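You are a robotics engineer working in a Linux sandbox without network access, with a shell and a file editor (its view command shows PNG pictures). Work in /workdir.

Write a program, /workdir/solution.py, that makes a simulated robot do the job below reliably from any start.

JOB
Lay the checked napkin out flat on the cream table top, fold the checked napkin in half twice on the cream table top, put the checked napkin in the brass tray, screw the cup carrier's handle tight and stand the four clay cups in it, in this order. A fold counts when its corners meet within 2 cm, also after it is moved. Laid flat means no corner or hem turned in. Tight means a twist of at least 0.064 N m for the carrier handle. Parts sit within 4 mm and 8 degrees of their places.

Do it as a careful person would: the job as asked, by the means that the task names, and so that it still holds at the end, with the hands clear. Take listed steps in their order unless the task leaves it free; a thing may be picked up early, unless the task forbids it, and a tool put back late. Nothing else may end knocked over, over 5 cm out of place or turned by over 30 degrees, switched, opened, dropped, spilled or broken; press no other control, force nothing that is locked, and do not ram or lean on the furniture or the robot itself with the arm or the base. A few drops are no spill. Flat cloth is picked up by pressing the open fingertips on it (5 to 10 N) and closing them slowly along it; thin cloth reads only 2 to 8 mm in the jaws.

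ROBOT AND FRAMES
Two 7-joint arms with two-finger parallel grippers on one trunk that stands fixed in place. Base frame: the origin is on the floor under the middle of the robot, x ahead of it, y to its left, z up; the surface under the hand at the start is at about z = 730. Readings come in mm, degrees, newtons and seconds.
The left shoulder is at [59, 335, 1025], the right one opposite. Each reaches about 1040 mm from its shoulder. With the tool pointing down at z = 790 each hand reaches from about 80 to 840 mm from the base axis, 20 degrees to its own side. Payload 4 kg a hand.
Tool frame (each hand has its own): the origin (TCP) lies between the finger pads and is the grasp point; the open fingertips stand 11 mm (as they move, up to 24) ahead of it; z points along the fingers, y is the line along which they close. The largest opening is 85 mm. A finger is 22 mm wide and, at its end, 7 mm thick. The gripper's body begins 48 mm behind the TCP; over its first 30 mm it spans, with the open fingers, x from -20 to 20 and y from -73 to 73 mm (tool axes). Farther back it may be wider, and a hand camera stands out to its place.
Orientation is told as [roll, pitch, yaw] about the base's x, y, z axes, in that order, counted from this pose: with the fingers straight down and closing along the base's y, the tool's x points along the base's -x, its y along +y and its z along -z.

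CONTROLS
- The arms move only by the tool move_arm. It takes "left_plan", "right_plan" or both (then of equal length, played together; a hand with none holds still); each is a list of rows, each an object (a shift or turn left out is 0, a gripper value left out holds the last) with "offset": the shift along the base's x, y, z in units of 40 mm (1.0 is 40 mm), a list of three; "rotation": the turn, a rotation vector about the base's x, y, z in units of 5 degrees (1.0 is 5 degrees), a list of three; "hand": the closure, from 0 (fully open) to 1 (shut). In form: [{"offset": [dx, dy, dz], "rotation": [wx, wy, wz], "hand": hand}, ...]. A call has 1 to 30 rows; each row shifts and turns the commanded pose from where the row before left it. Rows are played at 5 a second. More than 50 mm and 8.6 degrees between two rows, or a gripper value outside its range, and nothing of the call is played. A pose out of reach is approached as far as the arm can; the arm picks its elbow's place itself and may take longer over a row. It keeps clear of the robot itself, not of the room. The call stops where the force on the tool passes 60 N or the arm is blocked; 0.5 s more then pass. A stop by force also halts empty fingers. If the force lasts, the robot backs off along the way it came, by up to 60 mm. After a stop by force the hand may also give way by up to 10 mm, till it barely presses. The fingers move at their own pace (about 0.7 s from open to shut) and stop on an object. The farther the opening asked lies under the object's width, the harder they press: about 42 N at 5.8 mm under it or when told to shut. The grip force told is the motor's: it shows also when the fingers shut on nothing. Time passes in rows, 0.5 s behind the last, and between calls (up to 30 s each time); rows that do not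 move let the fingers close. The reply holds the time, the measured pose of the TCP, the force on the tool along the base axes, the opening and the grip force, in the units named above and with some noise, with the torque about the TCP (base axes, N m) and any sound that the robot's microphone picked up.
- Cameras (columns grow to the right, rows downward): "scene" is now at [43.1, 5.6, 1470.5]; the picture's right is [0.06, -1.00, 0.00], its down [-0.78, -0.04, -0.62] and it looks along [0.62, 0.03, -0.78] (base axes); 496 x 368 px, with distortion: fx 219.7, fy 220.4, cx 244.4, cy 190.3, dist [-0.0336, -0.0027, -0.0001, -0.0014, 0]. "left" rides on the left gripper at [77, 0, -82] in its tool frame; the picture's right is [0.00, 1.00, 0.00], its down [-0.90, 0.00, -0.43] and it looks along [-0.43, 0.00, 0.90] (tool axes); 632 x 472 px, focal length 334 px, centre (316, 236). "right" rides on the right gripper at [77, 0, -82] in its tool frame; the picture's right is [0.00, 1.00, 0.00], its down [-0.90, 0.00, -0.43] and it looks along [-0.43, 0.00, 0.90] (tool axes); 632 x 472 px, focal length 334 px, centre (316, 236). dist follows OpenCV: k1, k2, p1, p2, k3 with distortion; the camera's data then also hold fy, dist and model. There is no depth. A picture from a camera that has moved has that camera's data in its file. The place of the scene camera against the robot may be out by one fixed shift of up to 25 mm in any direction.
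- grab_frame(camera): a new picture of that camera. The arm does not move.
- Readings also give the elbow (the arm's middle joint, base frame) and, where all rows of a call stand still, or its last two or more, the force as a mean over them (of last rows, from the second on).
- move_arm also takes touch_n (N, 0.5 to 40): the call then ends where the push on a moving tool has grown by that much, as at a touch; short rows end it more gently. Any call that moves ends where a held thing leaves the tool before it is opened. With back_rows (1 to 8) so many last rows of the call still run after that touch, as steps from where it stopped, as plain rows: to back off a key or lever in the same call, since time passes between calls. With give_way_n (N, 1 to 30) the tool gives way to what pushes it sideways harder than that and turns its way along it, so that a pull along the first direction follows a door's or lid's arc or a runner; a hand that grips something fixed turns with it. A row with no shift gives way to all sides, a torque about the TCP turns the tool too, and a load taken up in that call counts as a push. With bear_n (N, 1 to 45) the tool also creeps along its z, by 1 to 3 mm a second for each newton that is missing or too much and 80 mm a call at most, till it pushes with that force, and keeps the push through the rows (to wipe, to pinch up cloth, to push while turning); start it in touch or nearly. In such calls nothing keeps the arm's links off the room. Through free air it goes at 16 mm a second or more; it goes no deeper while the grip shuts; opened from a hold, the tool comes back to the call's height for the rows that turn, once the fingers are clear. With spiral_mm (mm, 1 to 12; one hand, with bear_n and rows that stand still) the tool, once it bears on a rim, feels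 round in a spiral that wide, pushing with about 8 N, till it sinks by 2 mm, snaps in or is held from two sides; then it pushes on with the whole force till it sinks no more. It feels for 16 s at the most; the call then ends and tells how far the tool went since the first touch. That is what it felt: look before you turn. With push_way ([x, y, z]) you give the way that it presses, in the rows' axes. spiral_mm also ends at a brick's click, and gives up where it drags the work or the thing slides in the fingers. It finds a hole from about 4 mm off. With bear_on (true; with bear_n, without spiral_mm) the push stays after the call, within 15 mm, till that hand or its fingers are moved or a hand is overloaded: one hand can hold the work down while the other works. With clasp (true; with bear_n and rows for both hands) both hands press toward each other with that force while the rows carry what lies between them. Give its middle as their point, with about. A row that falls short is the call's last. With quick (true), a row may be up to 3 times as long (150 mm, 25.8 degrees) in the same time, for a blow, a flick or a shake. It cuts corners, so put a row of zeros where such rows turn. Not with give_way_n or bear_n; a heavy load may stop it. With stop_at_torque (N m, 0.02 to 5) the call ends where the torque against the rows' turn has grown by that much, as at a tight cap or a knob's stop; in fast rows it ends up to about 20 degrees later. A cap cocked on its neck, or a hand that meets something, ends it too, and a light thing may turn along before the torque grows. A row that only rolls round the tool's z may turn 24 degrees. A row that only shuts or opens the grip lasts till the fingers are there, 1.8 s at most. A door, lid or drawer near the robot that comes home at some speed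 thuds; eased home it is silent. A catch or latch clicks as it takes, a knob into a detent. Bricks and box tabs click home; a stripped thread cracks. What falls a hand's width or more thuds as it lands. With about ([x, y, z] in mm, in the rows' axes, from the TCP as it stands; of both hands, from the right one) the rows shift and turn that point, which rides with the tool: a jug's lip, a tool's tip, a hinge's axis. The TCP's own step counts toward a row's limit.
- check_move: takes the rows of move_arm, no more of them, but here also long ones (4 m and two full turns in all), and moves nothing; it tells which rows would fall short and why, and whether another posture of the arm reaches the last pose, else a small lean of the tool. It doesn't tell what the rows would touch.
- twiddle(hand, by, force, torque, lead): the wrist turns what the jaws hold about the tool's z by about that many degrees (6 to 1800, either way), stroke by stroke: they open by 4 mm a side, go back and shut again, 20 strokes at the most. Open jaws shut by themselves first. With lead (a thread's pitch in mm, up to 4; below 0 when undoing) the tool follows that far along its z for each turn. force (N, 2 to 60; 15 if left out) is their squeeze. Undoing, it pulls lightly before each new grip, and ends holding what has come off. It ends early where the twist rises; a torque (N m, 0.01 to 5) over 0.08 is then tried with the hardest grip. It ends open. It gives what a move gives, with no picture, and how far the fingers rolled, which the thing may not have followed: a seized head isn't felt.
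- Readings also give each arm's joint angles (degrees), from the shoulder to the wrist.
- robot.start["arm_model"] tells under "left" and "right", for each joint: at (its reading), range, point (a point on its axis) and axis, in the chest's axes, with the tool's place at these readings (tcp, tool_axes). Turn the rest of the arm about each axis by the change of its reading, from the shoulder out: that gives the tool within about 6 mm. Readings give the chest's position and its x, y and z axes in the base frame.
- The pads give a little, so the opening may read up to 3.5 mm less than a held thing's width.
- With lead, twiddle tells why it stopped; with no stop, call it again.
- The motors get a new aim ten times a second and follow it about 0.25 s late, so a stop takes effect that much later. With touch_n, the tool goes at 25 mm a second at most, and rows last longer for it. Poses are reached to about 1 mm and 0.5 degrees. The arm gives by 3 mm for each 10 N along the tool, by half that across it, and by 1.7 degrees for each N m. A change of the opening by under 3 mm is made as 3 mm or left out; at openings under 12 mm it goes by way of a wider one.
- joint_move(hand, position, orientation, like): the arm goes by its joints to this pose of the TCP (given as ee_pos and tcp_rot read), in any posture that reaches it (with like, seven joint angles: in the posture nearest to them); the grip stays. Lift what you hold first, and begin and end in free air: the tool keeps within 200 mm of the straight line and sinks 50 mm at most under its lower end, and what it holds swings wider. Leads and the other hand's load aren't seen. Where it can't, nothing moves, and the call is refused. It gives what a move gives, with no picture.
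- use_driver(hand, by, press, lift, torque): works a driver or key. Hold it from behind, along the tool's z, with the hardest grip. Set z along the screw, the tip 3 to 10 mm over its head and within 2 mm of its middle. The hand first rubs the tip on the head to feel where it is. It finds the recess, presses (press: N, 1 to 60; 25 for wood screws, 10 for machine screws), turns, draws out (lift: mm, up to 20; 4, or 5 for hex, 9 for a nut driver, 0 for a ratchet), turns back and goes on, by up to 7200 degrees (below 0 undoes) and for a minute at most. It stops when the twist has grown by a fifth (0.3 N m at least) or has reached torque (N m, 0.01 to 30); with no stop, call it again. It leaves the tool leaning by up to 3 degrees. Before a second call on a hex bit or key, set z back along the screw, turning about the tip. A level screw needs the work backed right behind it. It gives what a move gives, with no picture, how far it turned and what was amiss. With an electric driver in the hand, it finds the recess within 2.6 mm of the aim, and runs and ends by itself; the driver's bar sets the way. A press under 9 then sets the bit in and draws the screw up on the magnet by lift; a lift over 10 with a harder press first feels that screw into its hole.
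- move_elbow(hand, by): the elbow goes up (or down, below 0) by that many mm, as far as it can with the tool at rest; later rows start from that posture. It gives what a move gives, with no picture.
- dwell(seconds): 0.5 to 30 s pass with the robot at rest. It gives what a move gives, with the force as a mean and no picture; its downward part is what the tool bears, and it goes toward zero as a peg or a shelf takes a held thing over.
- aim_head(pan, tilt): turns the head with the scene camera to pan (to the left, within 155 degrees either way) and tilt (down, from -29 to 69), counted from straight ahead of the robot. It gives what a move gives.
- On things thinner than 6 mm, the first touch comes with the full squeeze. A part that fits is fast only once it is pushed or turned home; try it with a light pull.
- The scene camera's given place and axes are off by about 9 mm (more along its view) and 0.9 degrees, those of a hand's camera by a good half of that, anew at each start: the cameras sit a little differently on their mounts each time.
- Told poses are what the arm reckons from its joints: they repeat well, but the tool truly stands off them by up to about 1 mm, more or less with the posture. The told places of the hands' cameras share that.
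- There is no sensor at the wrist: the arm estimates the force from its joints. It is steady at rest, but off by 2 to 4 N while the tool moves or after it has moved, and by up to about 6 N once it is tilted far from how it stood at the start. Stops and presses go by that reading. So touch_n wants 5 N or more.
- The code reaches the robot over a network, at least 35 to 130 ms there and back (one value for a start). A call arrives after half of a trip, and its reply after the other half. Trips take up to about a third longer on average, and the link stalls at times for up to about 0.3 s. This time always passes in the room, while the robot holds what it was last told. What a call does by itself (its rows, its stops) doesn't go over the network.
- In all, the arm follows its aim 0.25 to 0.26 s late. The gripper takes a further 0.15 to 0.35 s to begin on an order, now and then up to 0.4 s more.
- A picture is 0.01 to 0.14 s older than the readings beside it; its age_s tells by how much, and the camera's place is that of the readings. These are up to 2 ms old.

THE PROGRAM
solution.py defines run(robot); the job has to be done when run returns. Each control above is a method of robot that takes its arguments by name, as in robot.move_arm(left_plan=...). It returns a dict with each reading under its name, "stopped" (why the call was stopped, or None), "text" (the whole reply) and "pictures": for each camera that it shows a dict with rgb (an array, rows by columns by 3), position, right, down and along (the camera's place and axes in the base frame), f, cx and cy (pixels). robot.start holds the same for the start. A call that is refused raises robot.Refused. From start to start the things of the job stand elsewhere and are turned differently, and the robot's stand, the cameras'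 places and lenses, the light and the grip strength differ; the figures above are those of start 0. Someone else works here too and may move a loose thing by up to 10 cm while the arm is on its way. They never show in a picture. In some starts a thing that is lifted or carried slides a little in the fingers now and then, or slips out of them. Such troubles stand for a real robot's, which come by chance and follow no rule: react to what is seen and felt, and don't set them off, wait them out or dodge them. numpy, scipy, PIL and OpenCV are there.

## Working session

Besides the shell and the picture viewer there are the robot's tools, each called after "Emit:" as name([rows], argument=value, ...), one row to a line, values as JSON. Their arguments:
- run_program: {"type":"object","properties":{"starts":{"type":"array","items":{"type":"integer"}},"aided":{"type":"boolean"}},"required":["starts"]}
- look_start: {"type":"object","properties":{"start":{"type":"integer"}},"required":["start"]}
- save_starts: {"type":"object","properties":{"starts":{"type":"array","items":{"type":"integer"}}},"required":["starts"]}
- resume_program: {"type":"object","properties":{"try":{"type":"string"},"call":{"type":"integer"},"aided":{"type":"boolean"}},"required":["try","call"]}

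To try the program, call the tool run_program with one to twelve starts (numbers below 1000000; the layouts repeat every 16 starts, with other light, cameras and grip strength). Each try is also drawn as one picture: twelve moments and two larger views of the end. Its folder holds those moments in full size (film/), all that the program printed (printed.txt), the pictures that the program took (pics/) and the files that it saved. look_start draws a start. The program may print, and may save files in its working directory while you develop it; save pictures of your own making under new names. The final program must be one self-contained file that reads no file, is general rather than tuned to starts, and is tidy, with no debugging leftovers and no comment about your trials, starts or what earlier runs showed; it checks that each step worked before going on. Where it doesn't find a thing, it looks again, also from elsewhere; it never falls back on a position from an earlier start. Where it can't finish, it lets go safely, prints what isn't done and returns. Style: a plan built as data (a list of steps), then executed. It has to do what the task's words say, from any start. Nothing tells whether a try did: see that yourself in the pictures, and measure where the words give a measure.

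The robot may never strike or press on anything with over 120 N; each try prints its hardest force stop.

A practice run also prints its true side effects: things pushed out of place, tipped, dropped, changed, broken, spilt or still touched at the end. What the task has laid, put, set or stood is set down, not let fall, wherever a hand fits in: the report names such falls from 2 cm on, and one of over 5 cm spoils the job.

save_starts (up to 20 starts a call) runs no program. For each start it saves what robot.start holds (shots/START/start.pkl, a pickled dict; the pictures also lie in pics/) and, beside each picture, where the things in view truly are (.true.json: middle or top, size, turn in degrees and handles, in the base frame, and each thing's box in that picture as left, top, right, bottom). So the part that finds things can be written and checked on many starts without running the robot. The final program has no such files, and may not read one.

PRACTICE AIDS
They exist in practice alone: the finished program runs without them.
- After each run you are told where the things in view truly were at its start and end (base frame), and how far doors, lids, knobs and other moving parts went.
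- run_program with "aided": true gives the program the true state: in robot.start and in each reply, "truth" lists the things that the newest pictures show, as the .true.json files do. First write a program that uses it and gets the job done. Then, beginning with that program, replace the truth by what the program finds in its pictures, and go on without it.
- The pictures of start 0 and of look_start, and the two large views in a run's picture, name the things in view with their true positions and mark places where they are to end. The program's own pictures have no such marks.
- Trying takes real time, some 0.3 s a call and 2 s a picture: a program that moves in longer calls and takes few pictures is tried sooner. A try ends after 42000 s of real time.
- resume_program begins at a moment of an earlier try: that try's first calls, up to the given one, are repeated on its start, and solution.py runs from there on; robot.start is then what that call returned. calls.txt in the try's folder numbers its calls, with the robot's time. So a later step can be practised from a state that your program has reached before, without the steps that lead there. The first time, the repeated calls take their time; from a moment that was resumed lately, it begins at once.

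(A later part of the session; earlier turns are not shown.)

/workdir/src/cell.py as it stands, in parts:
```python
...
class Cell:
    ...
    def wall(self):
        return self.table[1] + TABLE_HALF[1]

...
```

```bash
cd /workdir
cat src/cell.py src/job.py src/devjob.py
```

```text
from find import *

# --- The table and what stands on it ---
CLEAR_Z = 915.0                             # fingertips this high pass over everything
WALL_ROOM = 150.0                           # this far from the wall at the table's left edge, a hand turns freely
BACK_ZONE = np.array([95.0, -10.0])         # a leaflet leans back behind this point (from the table's middle)
BACK_SLOPE = 54.0
GLANCES = np.array([[0, 0, 0], [-60, 50, 30], [40, -70, 50], [-40, -110, 20], [30, 120, 40]], float)


def column(foot, radius, height):
    """Points on an upright cylinder."""
    return (foot + radius * circle(24) + np.linspace(0, height, 9)[:, None, None] * UP).reshape(-1, 3)


def rim(middle, yaw, side, height):
    """Points on the upper edges and the lower corners of a square thing."""
    corners = rectangle(at_height(middle, TABLE_Z + height), yaw, side, side)
    return np.vstack([np.linspace(corners, np.roll(corners, 1, axis=0), 25).reshape(-1, 3), corners - height * UP])


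class Cell:
    """What is known of the table, and the ways to find out more and to move over it."""

    def __init__(self, rig):
        self.rig = rig
        self.mounts, self.tints = {}, {}
        self.table = self.tray = self.tray_home = self.carrier = self.handle = self.napkin = None
        self.cups = []
        self.folds, self.folded_away = 0, False
        self.last_look = None

    def at(self, x, y, height=0.0):
        """A point counted from the table's middle."""
        return self.table + [x, y, height]

    def wall(self):
        return self.table[1] + TABLE_HALF[1]

    def look(self, side):
        picture = self.rig.call("grab_frame", camera=side)["pictures"][side]
        self.last_look = Look(picture, self.mounts[side], self.rig.pose(side), self.rig.width(side), self.tints.get(side))
        self.tints[side] = self.last_look.table_tint
        return self.last_look

    def search(self, what, finder, side, target, height, others=None):
        """Looks down on the target, then from elsewhere, till the finder finds its thing."""
        for glance in GLANCES:
            spot = at_height(target + glance, target[2])
            spot[1] = min(spot[1], self.wall() - 105) if side == LEFT else spot[1]
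            self.travel({side: looking(side, spot, height + glance[2]), **(others or {})})
            found = finder(self.look(side))
            if found is not None:
                return found
        raise Trouble(f"{what} cannot be found")

    def resting(self, side):
        """Where a hand waits, out of the other's way and view."""
        return reachable(side, Pose(self.at(-170, 260 if side == LEFT else -300, 290), 180, width=OPEN))

    def travel(self, goals, over=CLEAR_Z):
        """Takes the hands to their goals, crossing the table no lower than `over` and away from the wall."""
        def raised(poses, limit=np.inf):
            tips = {side: np.clip(pose.tip, [-np.inf, -np.inf, over], [np.inf, limit, np.inf]) for side, pose in poses.items()}
            return Leg({side: pose if (tips[side] == pose.tip).all() else reachable(side, pose.but(tip=tips[side]))
                        for side, pose in poses.items()}, rows=0)

        now = {side: self.rig.pose(side) for side in goals}
        turning = LEFT in goals and abs(wrap(goals[LEFT].yaw - now[LEFT].yaw)) > 15
        limit = self.wall() - WALL_ROOM if turning else np.inf
        self.rig.reach(raised(now), raised(now, limit), raised(goals, limit), raised(goals), Leg(goals))

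    def things(self, but=None):
        """The points of each thing that stands about, but for the one at `but`."""
        upright = [(cup, CUP_RADIUS, CUP_HEIGHT) for cup in self.cups] + [(self.handle, HANDLE_RADIUS, HANDLE_HEIGHT)]
        return [rim(*self.carrier, 2 * CARRIER_HALF, CARRIER_TOP), rim(*self.tray, TRAY_SIDE, TRAY_RIM)] + [
            column(*thing) for thing in upright if thing[0] is not None and (but is None or apart(thing[0], but) > 20)]

    def clearance(self, pose, width, but=None):
        """How near the hand comes to the wall, the leaflet, the things and, behind its fingers, the table."""
        blocks = hand_corners(pose, width) - self.table
        x, y, z = blocks.reshape(-1, 3).T
        slope = np.radians(BACK_SLOPE)
        leaflet = np.maximum(BACK_ZONE[1] - y, z * np.cos(slope) - (x - BACK_ZONE[0]) * np.sin(slope))
        return min(hand_distance(pose, width, np.vstack(self.things(but))), leaflet.min(),
                   TABLE_HALF[1] - y.max(), blocks[2:, :, 2].min())

    def note_standing(self, look):
        """Takes over what the look shows of the carrier, its handle and the cups; True if all are known."""
        self.carrier = find_carrier(look, self.table) or self.carrier
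        handle = find_handle(look, self.table)
        self.handle = self.handle if handle is None else handle
        self.note_cups(look, find_cups(look, self.table))
        return True if self.carrier and self.handle is not None and len(self.cups) == 4 else None

    def note_cups(self, look, cups):
        """Keeps the cups known before, unless the look shows that they are gone."""
        self.cups = (cups + [old for old in self.cups if all(apart(old, cup) > 45 for cup in cups)
                             and not shows_table(look, old + CUP_HEIGHT * UP, CUP_RADIUS - 8)])[:4]


def calibrate(cell):
    """Finds how the hand cameras sit on their mounts."""
    rig = cell.rig
    for side in (LEFT, RIGHT):
        mount = find_mount(rig.robot.start["pictures"][side], rig.pose(side))
        cell.mounts[side] = np.zeros(6) if mount is None else mount


def survey(cell):
    """Finds the table and the things that stand on it."""
    right, left = np.array([470.0, -280.0, TABLE_Z]), np.array([560.0, 300.0, TABLE_Z])
    for side, target in ((LEFT, left), (RIGHT, right)):
        if cell.rig.swing(side, looking(side, target, 470)):
            raise Trouble(f"the {side} arm was stopped on its way to look")
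    cell.table = cell.search("the table", find_table, RIGHT, right, 470)
    cell.search("the carrier with its handle and cups", cell.note_standing, LEFT, cell.at(-60, 270), 500,
                {RIGHT: looking(RIGHT, cell.at(-70, -250), 470)})


def slide_tray(cell, near, route):
    """Takes the tray, which is near that point, by its near rim and slides it through the places (middle and yaw)
    that the route gives for it."""
    def grip(place, height, width=None):
        middle, yaw = place
        return {RIGHT: reachable(RIGHT, Pose(at_height(middle - (TRAY_SIDE / 2 - 1.5) * heading(yaw), TABLE_Z + height),
                                             yaw + 90, width=width), heading(yaw))}

    rig = cell.rig
    cell.tray = cell.search("the tray", lambda look: find_tray(look, cell.table), RIGHT, near, 470)
    before, places = cell.last_look, route(cell.tray)
    place, yaw = places[-1]
    if apart(cell.tray[0], place) < 12 and abs(cell.tray[1] - yaw) < 4:
        return
    cell.travel(grip(cell.tray, 70, 36))
    if has_moved("brass", before, cell.look(RIGHT), grip(cell.tray, TRAY_RIM)[RIGHT].tip):
        raise Trouble("the tray has been moved")
    rig.reach(Leg(grip(cell.tray, 10), speed=150), Leg(grip(cell.tray, 10, SHUT)))
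    if not 1 < rig.width(RIGHT) < 8:
        raise Trouble("the tray's rim is not in the jaws")
    rig.reach(*(Leg(grip(stop, 10), speed=160) for stop in places), Leg(grip((place, yaw), 10)),
              Leg(grip((place, yaw), 10, 30)), Leg(grip((place, yaw), 70)))
    cell.tray = (place, yaw)


def park_tray(cell):
    def back_corner(tray):
        cell.tray_home = cell.tray_home or tray
        corner = cell.at(192, -345)
        return [(at_height([tray[0][0], corner[1]], TABLE_Z), 0.0)] * bool(tray[0][1] > corner[1] + 100) + [(corner, 0.0)]

    slide_tray(cell, cell.tray[0] if cell.tray else cell.at(-70, -250), back_corner)


def return_tray(cell):
    slide_tray(cell, cell.tray[0], lambda tray: [cell.tray_home])
from carrier import *
from cloth import *

# --- The job ---


def let_go(cell):
    """Sets down what is still held, opens the hands and lifts them off the table."""
    rig = cell.rig
    if cell.table is None:
        return
    for side in (LEFT, RIGHT):
        with suppress(Trouble):
            if has_cloth(rig, side) and not cell.folded_away:
                put_down(cell, side)
            pose = rig.pose(side)
            if rig.reading[f"{side}_grasp_force"] > 3 and rig.width(side) > MOST_CLOTH:
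                rig.move(Leg({side: pose.but(tip=at_height(pose.tip, TABLE_Z))}, speed=25), touch_n=5)
    with suppress(Trouble):
        free = {side: rig.pose(side).but(width=min(max(rig.width(side) + 12, 28), OPEN)) for side in (LEFT, RIGHT)}
        rig.move(Leg(free), Leg(free, rows=3), Leg({side: reachable(side, pose.but(
            tip=at_height(pose.tip, max(pose.tip[2], CLEAR_Z + 50)))) for side, pose in free.items()}))
    for side in (LEFT, RIGHT):
        if abs(rig.reading[f"{side}_joint angles"][2]) > 50 or rig.reading[f"{side}_joint angles"][5] < 0:
            with suppress(Trouble):
                rig.swing(side, cell.resting(side))


def clear_hands(cell):
    cell.travel({side: cell.resting(side) for side in (LEFT, RIGHT)})


@dataclass(frozen=True)
class Step:
    """The action raises Trouble unless it finds its aim reached. After that, `resume` tells
    with which action to go on; without one, the same action is tried again."""
    aim: str
    action: callable
    tries: int = 4
    resume: callable = None


PLAN = [
    Step("find how the hand cameras sit", calibrate),
    Step("find the table and the things on it", survey),
    Step("loosen the napkin", loosen),
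    Step("make room for the napkin", park_tray),
    Step("lay the napkin out flat", lay_flat, 3, lambda cell: loosen),
    Step("fold the napkin in half", fold_first, 4, napkin_needs),
    Step("fold the napkin in half again", fold_second, 4, napkin_needs),
    Step("draw the tray up", fetch_tray),
    Step("put the napkin in the tray", put_in_tray, 4, napkin_needs),
    Step("slide the tray back to its place", return_tray),
    Step("make room round the carrier", draw_carrier),
    Step("stand the handle on the carrier's stud", set_handle, 6),
    Step("screw the handle tight", tighten, 4, lambda cell: set_handle),
    Step("stand the four cups in the carrier", stand_cups, 10),
    Step("take the hands clear", clear_hands),
]


def execute(cell, plan):
    actions = [step.action for step in plan]
    failures, index, resume = [0] * len(plan), 0, None
    while index < len(plan):
        try:
            index, resume = actions.index(resume(cell)) if resume else index, None
            plan[index].action(cell)
            index += 1
        except (Trouble, ValueError, cv2.error) as trouble:
            print(f"Could not {plan[index].aim}: {trouble}.")
            let_go(cell)
            failures[index] += 1
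            resume = plan[index].resume
            if failures[index] == plan[index].tries:
                print("Not done: " + "; ".join(step.aim for step in plan[index:-1]) + ".")
                return
    print("The job is done.")


def run(robot):
    execute(Cell(Rig(robot)), PLAN)
"""Runs the plan with logging (aided)."""
from devcar import *
import job
TOP=[0,3]; LIMIT=[5400]
def nap_after(n,c,*a,**k):
    d=c.rig; t=d.truth.get('checked napkin',[None])[0]; save(c)
    if time.time()-d.t0>LIMIT[0]: raise SystemError('dev time limit')
    o=f"[{d.n}] nap {n.spread:.2f} s{r0(side_lengths(n.quadrangle()))} b{r0(n.blunt())}"
    if n.spread>.85: q=[x.tip for x in n.four_corners()]; o+=f" tips {apart(q[0],q[2]):.0f}/{apart(q[1],q[3]):.0f}"
    if n.spread<.35: o+=f" notch {n.notch():.1f} box{r0(side_lengths(n.box())[:2])}"
    if t:
        k=np.array(t['own_corners']); D=lambda i,j:round(np.linalg.norm(k[i]-k[j])); g=sorted(D(i,j) for i,j in combinations(range(4),2))
        if g[-1]<70: o+=f" | GAP {g[-1]} {[r0((k[i]-[*k.mean(0)[:2],730])*[1,-1,1]) for i in ORDER]}"
        elif g[1]<40:
            f=sorted(range(4),key=lambda i:-k[i,0]); up=lambda p:sorted(p,key=lambda i:i in TOP); a,b=up(f[:2]),up(f[2:])
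            o+=f" | top-bot far{a}{r0(k[a[1]]-k[a[0]])} near{b}{r0(k[b[1]]-k[b[0]])} len {D(a[0],b[0])}/{D(a[1],b[1])}"
        elif t['lies_open']>.9: o+=f" | {t['lies_open']} diag {D(0,2)}/{D(1,3)} {r0(k-c.table)}"; TOP[:]=np.argsort(k[:,0])[2:].tolist()
        else: o+=f" | {t['lies_open']}"
    log(o)
import devrun
devrun.NAP=nap_after
BANDS=devrun.BANDS
def ts(look,point,way,band=12.0):
    v=find.to_stripe(look,point,way,band)
    if band in (2,3,9): BANDS.append(round(v,1))
    return v
cloth.to_stripe=ts
RIG=[]
def stack(c,tag,flat=False):
    d=c.rig; d.pic(RIGHT); k=d.corners()-at_height(d.pose(RIGHT).tip,730)
    q=np.c_[k[:,0],-k[:,1],k[:,2]]; g=max(np.linalg.norm(a-b) for a,b in combinations(k,2))
    o=sorted(range(4),key=lambda i:(q[i,0]>0,(i in TOP)!=(q[i,0]<0))) if flat else ORDER
    ORDER[:]=o
    log(f'   [{d.n}] {tag} w{d.width(LEFT)}/{d.width(RIGHT)}','' if flat else f'gap {g:.0f}',*[f'{n}{r0(q[i])}' for n,i in zip('ABCD',o)])
ORDER=[0,1,2,3]
def before_drape(c,yaws,*a):
    if yaws==(180,0): stack(c,'held',True)
def before_stand(c,poses,nudge=None):
    if c.folds: stack(c,'laid')
    else:
        c.rig.pic(RIGHT); k=c.rig.corners(); log('   strip held m',r0([k[i,1]-min((k[j] for j in range(4) if j not in TOP),key=lambda q:abs(q[0]-k[i,0]))[1] for i in sorted(TOP,key=lambda i:-k[i,0])]))
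wrapf(cloth,'drape',None,before_drape)
wrapf(cloth,'let_stand',None,before_stand)
wrapf(cloth,'next_stroke',lambda r,c:log('   stroke',r and (round(r[1],1),[round(azimuth(k.inward)) for k in r[0].values()]),WR[-2:]) or WR.clear())
WR=[]
wrapf(cloth,'wrinkled_by',lambda r,*a:WR.append(round(r,1)))
def scoop_after(r,c): log('   scoop',*c.rig.grips[-5:]); c.rig.grips.clear(); stack(c,'scooped')
scoop_after.always=1
wrapf(cloth,'scoop',scoop_after)
def logged(f):
    def g(c):
        f(c); save(c); log(f"[{c.rig.n}] t={c.rig.reading['time_s']:.0f} rt={time.time()-c.rig.t0:.0f} done {f.__name__}") if f.__name__ in LOUD else None
    return g
LOUD={'survey','lay_flat','fold_first','fold_second','put_in_tray','set_handle','tighten','stand_cups'}
def go(c,first='calibrate',last='clear_hands',skip=()):
    RIG[:]=[c.rig]
    names=[s.action.__name__ for s in job.PLAN]
    plan=[s for s in job.PLAN[:names.index(last)+1] if s.action.__name__ not in skip]
    W={s.action:logged(s.action) for s in plan}; begun=[False]
    def gate(f):
        def g(c):
            begun[0]|=f.__name__==first
            if begun[0]: W[f](c)
        return g
    G={f:gate(f) for f in W}
    try: job.execute(c,[replace(s,action=G[s.action],resume=s.resume and (lambda c,r=s.resume:G[r(c)])) for s in plan])
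    except SystemError as e: log(e)
    log('elbow room',round(c.wall()-c.rig.maxelbow))
```

```bash
cd /workdir; cat src/motion.py src/sight.py
```

```text
from contextlib import suppress
from dataclasses import dataclass, replace
from itertools import combinations, permutations, product

import numpy as np
from scipy.spatial.transform import Rotation

# --- Robot geometry (mm, degrees) ---
LEFT, RIGHT = "left", "right"
SHOULDER = {LEFT: np.array([60.0, 335.0, 1025.0]), RIGHT: np.array([60.0, -335.0, 1025.0])}
UPPER_ARM, FOREARM, WRIST_TO_TIP = 421.0, 314.4, 333.0
TCP_TO_TIP = 23.5                       # with the jaws nearly shut
CAMERA = np.array([77.0, 0.0, -105.5])  # from the fingertips, tool axes
TOOL_DOWN = np.diag([-1.0, 1.0, -1.0])
UP = np.array([0.0, 0.0, 1.0])
OPEN, SHUT = 85.0, 0.0
ROWS_PER_S, ROWS_PER_CALL = 5.0, 30


class Trouble(Exception):
    """A step did not work out."""


def unit(v):
    v = np.asarray(v, float)
    return v / max(np.linalg.norm(v), 1e-9)


def heading(degrees):
    """Level unit vector with that azimuth."""
    return np.array([np.cos(np.radians(degrees)), np.sin(np.radians(degrees)), 0.0])


def azimuth(v):
    return float(np.degrees(np.arctan2(v[1], v[0])))


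def wrap(degrees, period=360.0):
    return (degrees + period / 2) % period - period / 2


def at_height(p, z):
    return np.array([p[0], p[1], z], float)


def apart(p, q):
    """Level distance of two points."""
    return float(np.hypot(p[0] - q[0], p[1] - q[1]))


def closure(width):
    return float(np.interp(width, [0, 9.5, 16.8, 33.8, 42.3, 85.1], [1, 0.9, 0.8, 0.6, 0.5, 0]))


@dataclass(frozen=True)
class Pose:
    """A hand's place: the point between the shut fingertips, the yaw, and the lean
    (a level vector in degrees, toward where the fingers point). The jaws close across
    the yaw's heading; the hand camera sits on the side opposite to that heading."""
    tip: np.ndarray
    yaw: float
    lean: np.ndarray = (0.0, 0.0, 0.0)
    width: float = None

    def axes(self):
        tilt = Rotation.from_rotvec([self.lean[1], -self.lean[0], 0], degrees=True)
        return (tilt * Rotation.from_euler("z", self.yaw, degrees=True)).as_matrix() @ TOOL_DOWN

    def tcp(self):
        return np.asarray(self.tip, float) - TCP_TO_TIP * self.axes()[:, 2]

    def but(self, **changes):
        return replace(self, **changes)

    def shifted(self, by):
        return replace(self, tip=np.asarray(self.tip, float) + by)


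def hand_blocks(width):
    """The hand as blocks, from the fingers up, each given by its eight corners from the fingertips (tool axes)."""
    half, end = width / 2, np.interp(width, [35, 60, OPEN], [0, -4, -12])
    finger = [((-11, 11), (half, half + 11), (end - 38, end)),
              ((-14, 14), (half, half + 24), (end - 62, end - 30)),
              ((-19, 19), (half / 2, 63 + width / 8), (-115, end - 60))]
    spans = [(x, sign * np.array(y), z) for x, y, z in finger for sign in (1, -1)]
    body = [((-x, x), (-y, y), (-380, -101)) for x, y in ((39, 17), (30, 30), (17, 41))]
    spans += [((-20, 20), (-30, 30), (-115, -71)), *body, ((-44, 44), (-44, 44), (-380, -170)),
              ((-58, -33), (-17, 17), (-145, -101)), ((62, 100), (-14, 14), (-135, -97))]
    return np.array([list(product(*span)) for span in spans], float)


def hand_corners(pose, width):
    return hand_blocks(width) @ pose.axes().T + pose.tip


def hand_distance(pose, width, points):
    """How near the hand comes to the points."""
    blocks = hand_blocks(width)
    local = ((points - pose.tip) @ pose.axes())[:, None]
    return float(np.linalg.norm(np.clip(local, blocks.min(1), blocks.max(1)) - local, axis=2).min())


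def hands_apart(poses):
    """How near two hands, with their jaws half open, come to each other."""
    corners = hand_corners(poses[RIGHT], OPEN / 2)
    return hand_distance(poses[LEFT], OPEN / 2, np.linspace(corners[:, ::2], corners[:, 1::2], 8).reshape(-1, 3))


def arm_azimuth(side, pose):
    """Azimuth of the wrist from its shoulder."""
    return azimuth(pose.tip - WRIST_TO_TIP * pose.axes()[:, 2] - SHOULDER[side])


def posture(side, pose):
    """Rough joint angles for the pose with the elbow straight up; None if out of reach or if the wrist would flip."""
    along = pose.axes()[:, 2]
    arm = pose.tip - WRIST_TO_TIP * along - SHOULDER[side]
    span = np.linalg.norm(arm)
    if not 250 < span < 714:
        return None
    bend = np.degrees(np.arccos((span ** 2 - UPPER_ARM ** 2 - FOREARM ** 2) / (2 * UPPER_ARM * FOREARM)))
    lift = np.degrees(np.arccos(arm[2] / span) - np.arcsin(FOREARM * np.sin(np.radians(bend)) / span))
    slope = np.radians(lift + bend)
    forearm = np.sin(slope) * heading(azimuth(arm)) + np.cos(slope) * UP
    cock = np.degrees(np.arccos(forearm @ along))
    if cock > 108 or np.arctan2(along @ heading(azimuth(arm)), along[2]) % (2 * np.pi) < slope + 0.2:
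        return None
    mirror = -1 if side == LEFT else 1
    roll = wrap(pose.yaw - azimuth(arm) - 180)
    return [float(q) for q in (mirror * azimuth(arm), lift, 0, bend, 0, cock, mirror * roll)]


def reachable(side, pose, toward=None):
    """The pose, leaning outward or inward (or along `toward`) as much as the reach asks for."""
    way = heading(azimuth(pose.tip - SHOULDER[side])) if toward is None else toward
    for extra in sorted(np.arange(-45, 46, 1.5), key=abs):
        leaning = pose.but(lean=np.asarray(pose.lean) + extra * way)
        if posture(side, leaning):
            return leaning
    raise Trouble(f"{np.round(pose.tip).tolist()} is out of the {side} hand's reach")


@dataclass
class Leg:
    """One straight stretch for one hand or both."""
    goals: dict
    speed: float = 240.0
    rows: int = 1


class Rig:
    """Moves the arms and keeps the newest readings."""

    def __init__(self, robot):
        self.robot = robot
        self.reading = robot.start

    def call(self, control, **arguments):
        try:
            reply = getattr(self.robot, control)(**arguments)
        except self.robot.Refused as refusal:
            raise Trouble(f"{control} was refused: {refusal}") from refusal
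        if "left_ee_pos" in reply:
            self.reading = reply
        return reply

    def width(self, side):
        return self.reading[f"{side}_width"]

    def pose(self, side):
        """The measured pose, its yaw counted through the last joint's range."""
        turn = Rotation.from_euler("xyz", self.reading[f"{side}_tcp_rot"], degrees=True)
        along = turn.apply(-UP)
        lean = unit(at_height(along, 0)) * np.degrees(np.arccos(np.clip(-along[2], -1, 1)))
        upright = Rotation.from_rotvec([-lean[1], lean[0], 0], degrees=True) * turn
        pose = Pose(np.array(self.reading[f"{side}_ee_pos"]) + TCP_TO_TIP * along,
                    azimuth(upright.apply([1, 0, 0])), lean)
        roll = self.reading[f"{side}_joint angles"][6] * (-1 if side == LEFT else 1)
        wound = arm_azimuth(side, pose) + 180 + roll
        return pose.but(yaw=wound + wrap(pose.yaw - wound))

    def rows(self, legs):
        """The rows of move_arm that lead through these legs."""
        now = {side: self.pose(side) for leg in legs for side in leg.goals}
        plans = {side: [] for side in now}
        widths = {side: self.width(side) for side in now}
        for leg in legs:
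            goals, count = dict(now), leg.rows
            for side, goal in leg.goals.items():
                middle = arm_azimuth(side, goal) + 180
                goal = goals[side] = goal.but(yaw=middle + wrap(goal.yaw - middle))
                tilt = np.linalg.norm(np.subtract(goal.lean, now[side].lean))
                way = np.linalg.norm(goal.tip - now[side].tip) + TCP_TO_TIP * np.radians(tilt)
                roll = abs(goal.yaw - now[side].yaw)
                slant = np.radians(max(np.linalg.norm(goal.lean), np.linalg.norm(now[side].lean)))
                turn = np.sqrt(roll ** 2 + tilt ** 2 + 2 * roll * tilt * np.sin(slant / 2))
                count = max(count, way * ROWS_PER_S / leg.speed, turn / 8.4)
            count = int(np.ceil(count))
            for side, start in now.items():
                goal, last = goals[side], start
                for share in np.arange(1, count + 1) / count:
                    here = Pose(start.tip + share * (goal.tip - start.tip),
                                start.yaw + share * (goal.yaw - start.yaw),
                                start.lean + share * np.subtract(goal.lean, start.lean))
                    turn = Rotation.from_matrix(here.axes() @ last.axes().T).as_rotvec(degrees=True)
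                    row = {"offset": ((here.tcp() - last.tcp()) / 40).tolist(),
                           "rotation": (turn / 5).tolist()}
                    if goal.width is not None:
                        row["hand"] = closure(widths[side] + share * (goal.width - widths[side]))
                    plans[side].append(row)
                    last = here
                if goal.width is not None:
                    widths[side] = goal.width
                now[side] = last
        return plans

    def move(self, *legs, **options):
        """Plays the legs; returns why the arms were stopped, or None."""
        plans = self.rows(legs)
        for first in range(0, len(next(iter(plans.values()))), ROWS_PER_CALL):
            part = {f"{side}_plan": rows[first:first + ROWS_PER_CALL] for side, rows in plans.items()}
            stopped = self.call("move_arm", **part, **options)["stopped"]
            if stopped:
                return stopped
        return None

    def reach(self, *legs):
        """Plays the legs, which have to go through to their end."""
        stopped = self.move(*legs)
        if stopped:
            raise Trouble(f"the arm was stopped: {stopped}")
        for side, goal in legs[-1].goals.items():
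            if np.linalg.norm(self.pose(side).tip - goal.tip) > 12:
                raise Trouble(f"the {side} hand fell short of {np.round(goal.tip).tolist()}")

    def swing(self, side, pose):
        """Takes a free hand to the pose by its joints, ending with the elbow up."""
        turn = Rotation.from_matrix(pose.axes() @ TOOL_DOWN).as_euler("xyz", degrees=True)
        return self.call("joint_move", hand=side, position=pose.tcp().tolist(),
                         orientation=turn.tolist(), like=posture(side, pose))["stopped"]


def looking(side, target, height, yaw=180.0):
    """The pose with the camera that high over the target and the fingers out of the way."""
    for tilt in range(13, 45, 3):
        pose = Pose(np.zeros(3), yaw, -tilt * heading(yaw), OPEN)
        sight = pose.axes() @ [-np.sin(np.radians(13)), 0, np.cos(np.radians(13))]
        pose = pose.but(tip=np.asarray(target) - height * sight - pose.axes() @ CAMERA)
        if posture(side, pose):
            return pose
    return reachable(side, pose)
import cv2
import numpy as np
from scipy.ndimage import gaussian_filter1d, minimum_filter1d
from scipy.optimize import least_squares
from scipy.spatial.transform import Rotation

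from motion import *

# --- Cameras ---


class View:
    """A picture with its camera; `mount` corrects the told place (shift and turn, camera axes)."""

    def __init__(self, picture, mount=np.zeros(6)):
        self.picture = picture
        self.rgb = np.asarray(picture["rgb"], np.float32)
        told = np.array([picture["right"], picture["down"], picture["along"]], float).T
        told = Rotation.from_matrix(told).as_matrix()
        self.position = np.array(picture["position"], float) + told @ mount[:3]
        self.axes = told @ Rotation.from_rotvec(mount[3:], degrees=True).as_matrix()
        self.focal = np.array([picture["f"], picture.get("fy", picture["f"])])
        self.centre = np.array([picture["cx"], picture["cy"]]) - 0.5
        self.lens = picture.get("dist")

    def project(self, points):
        local = (np.asarray(points, float) - self.position) @ self.axes
        flat = local[..., :2] / np.maximum(local[..., 2:], 1e-3)
        if self.lens is not None:
            spread = np.minimum((flat ** 2).sum(-1, keepdims=True), 4)
            flat = flat * (1 + self.lens[0] * spread + self.lens[1] * spread ** 2)
        return flat * self.focal + self.centre


def sample(image, pixels, outside=np.nan):
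    """The image's values at the pixels (..., 2)."""
    grid = np.asarray(pixels, np.float32).reshape(-1, pixels.shape[-2], 2)
    values = cv2.remap(image, grid, None, cv2.INTER_LINEAR, borderValue=(outside,) * 4)
    return values.reshape(pixels.shape[:-1] + image.shape[2:])


def edge_steps(image, pixels, normals, reach):
    """How far along each normal the image rises most steeply, and how steeply."""
    steps = np.arange(-reach - 1, reach + 1.1, 0.5)
    profile = sample(image, pixels[:, None] + steps[:, None] * normals[:, None])
    rise = np.nan_to_num(profile[:, 4:] - profile[:, :-4])
    best = np.clip(rise.argmax(1), 1, rise.shape[1] - 2)
    before, peak, after = (rise[np.arange(len(best)), best + k] for k in (-1, 0, 1))
    fine = np.clip((after - before) / np.maximum(4 * peak - 2 * before - 2 * after, 1e-6), -1, 1)
    return steps[2:-2][best] + 0.5 * fine, peak


def fit_edges(image, outline, guess, spread, contrast, reaches=(6, 3, 2)):
    """Fits parameters so that the outline lies on the image's edges. outline(parameters) gives
    the pixels and their normals toward the higher side; spread is how far each parameter may
    stray. Returns the parameters and the share of the outline that lies on an edge."""
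    fitted = np.array(guess, float)
    for reach in reaches:
        pixels, normals = outline(fitted)
        steps, rises = edge_steps(image, pixels, normals, reach)
        weights = np.clip(rises / contrast, 0, 1) ** 2
        found = pixels + steps[:, None] * normals

        def misses(parameters):
            return ((outline(parameters)[0] - found) * normals).sum(1)

        fitted = least_squares(lambda p: np.r_[weights * misses(p), (p - guess) / spread * 0.3],
                               fitted, loss="cauchy", f_scale=reach / 4, x_scale=spread, max_nfev=12).x
    return fitted, float(np.mean((np.abs(misses(fitted)) < 1.2) & (weights > 0.5)))


def edge_pixels(view, points, along, higher):
    """Pixels of edge points, and their normals toward the side that `higher` points to."""
    pixels = view.project(points)
    tangents = view.project(points + along) - pixels
    normals = tangents[:, ::-1] * [1, -1] / np.linalg.norm(tangents, axis=1, keepdims=True)
    sides = np.sign(((view.project(points + higher) - pixels) * normals).sum(1, keepdims=True))
    return pixels, normals * sides


def open_finger_edges():
    """Points on the edges of the fully opened fingers (tool axes), with the edges' directions
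    and the directions toward their brighter sides."""
    edges = [((10.9, 43.8, -22), (10.9, 43.8, 5), (0, 1, 0), 12),
             ((10.9, 49.1, -22), (10.9, 49.1, 2), (0, -1, 0), 12),
             ((10.9, 44.8, -25.8), (10.9, 48.1, -25.8), (0, 0, 1), 6),
             ((-10.85, 42.5, -16), (-10.85, 42.5, 6), (-1, 0, 0), 12),
             ((6, 42.5, 11.45), (-6, 42.5, 11.45), (0, 0, 1), 8),
             ((8, 42.5, -25.7), (-8, 42.5, -25.7), (0, 0, 1), 8)]
    rows = [np.array([point, unit(np.subtract(end, start)), brighter]) * [1, finger, 1]
            for finger in (1, -1) for start, end, brighter, count in edges
            for point in np.linspace(start, end, count)]
    return np.array(rows).transpose(1, 0, 2)


def brightness(view):
    return np.log(cv2.GaussianBlur(view.rgb.mean(2), (0, 0), 0.8) + 8)


def find_mount(picture, pose):
    """How a hand camera truly sits, from where it sees its open fingers; None if unsure."""
    points, along, brighter = open_finger_edges() @ pose.axes().T
    points += pose.tcp()
    view = View(picture)
    image = brightness(view)
    normals = 3 * edge_pixels(view, points, along, brighter)[1]
    shifts = np.mgrid[-14:15, -14:15, -24:25:2].reshape(3, -1).T
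    scores = []
    for some in np.array_split(shifts, 10):
        pixels = view.project(points - (some @ view.axes.T)[:, None])
        rises = np.nan_to_num(sample(image, pixels + normals) - sample(image, pixels - normals))
        scores.extend(np.clip(rises, -0.25, 0.25).sum(1))
    guess = np.r_[shifts[np.argmax(scores)], 0, 0, 0]
    mount, share = fit_edges(image, lambda m: edge_pixels(View(picture, m), points, along, brighter),
                             guess, np.array([3, 3, 6, 0.4, 0.4, 0.4]), 0.15, (5, 3, 2))
    return mount if share > 0.75 else None
```

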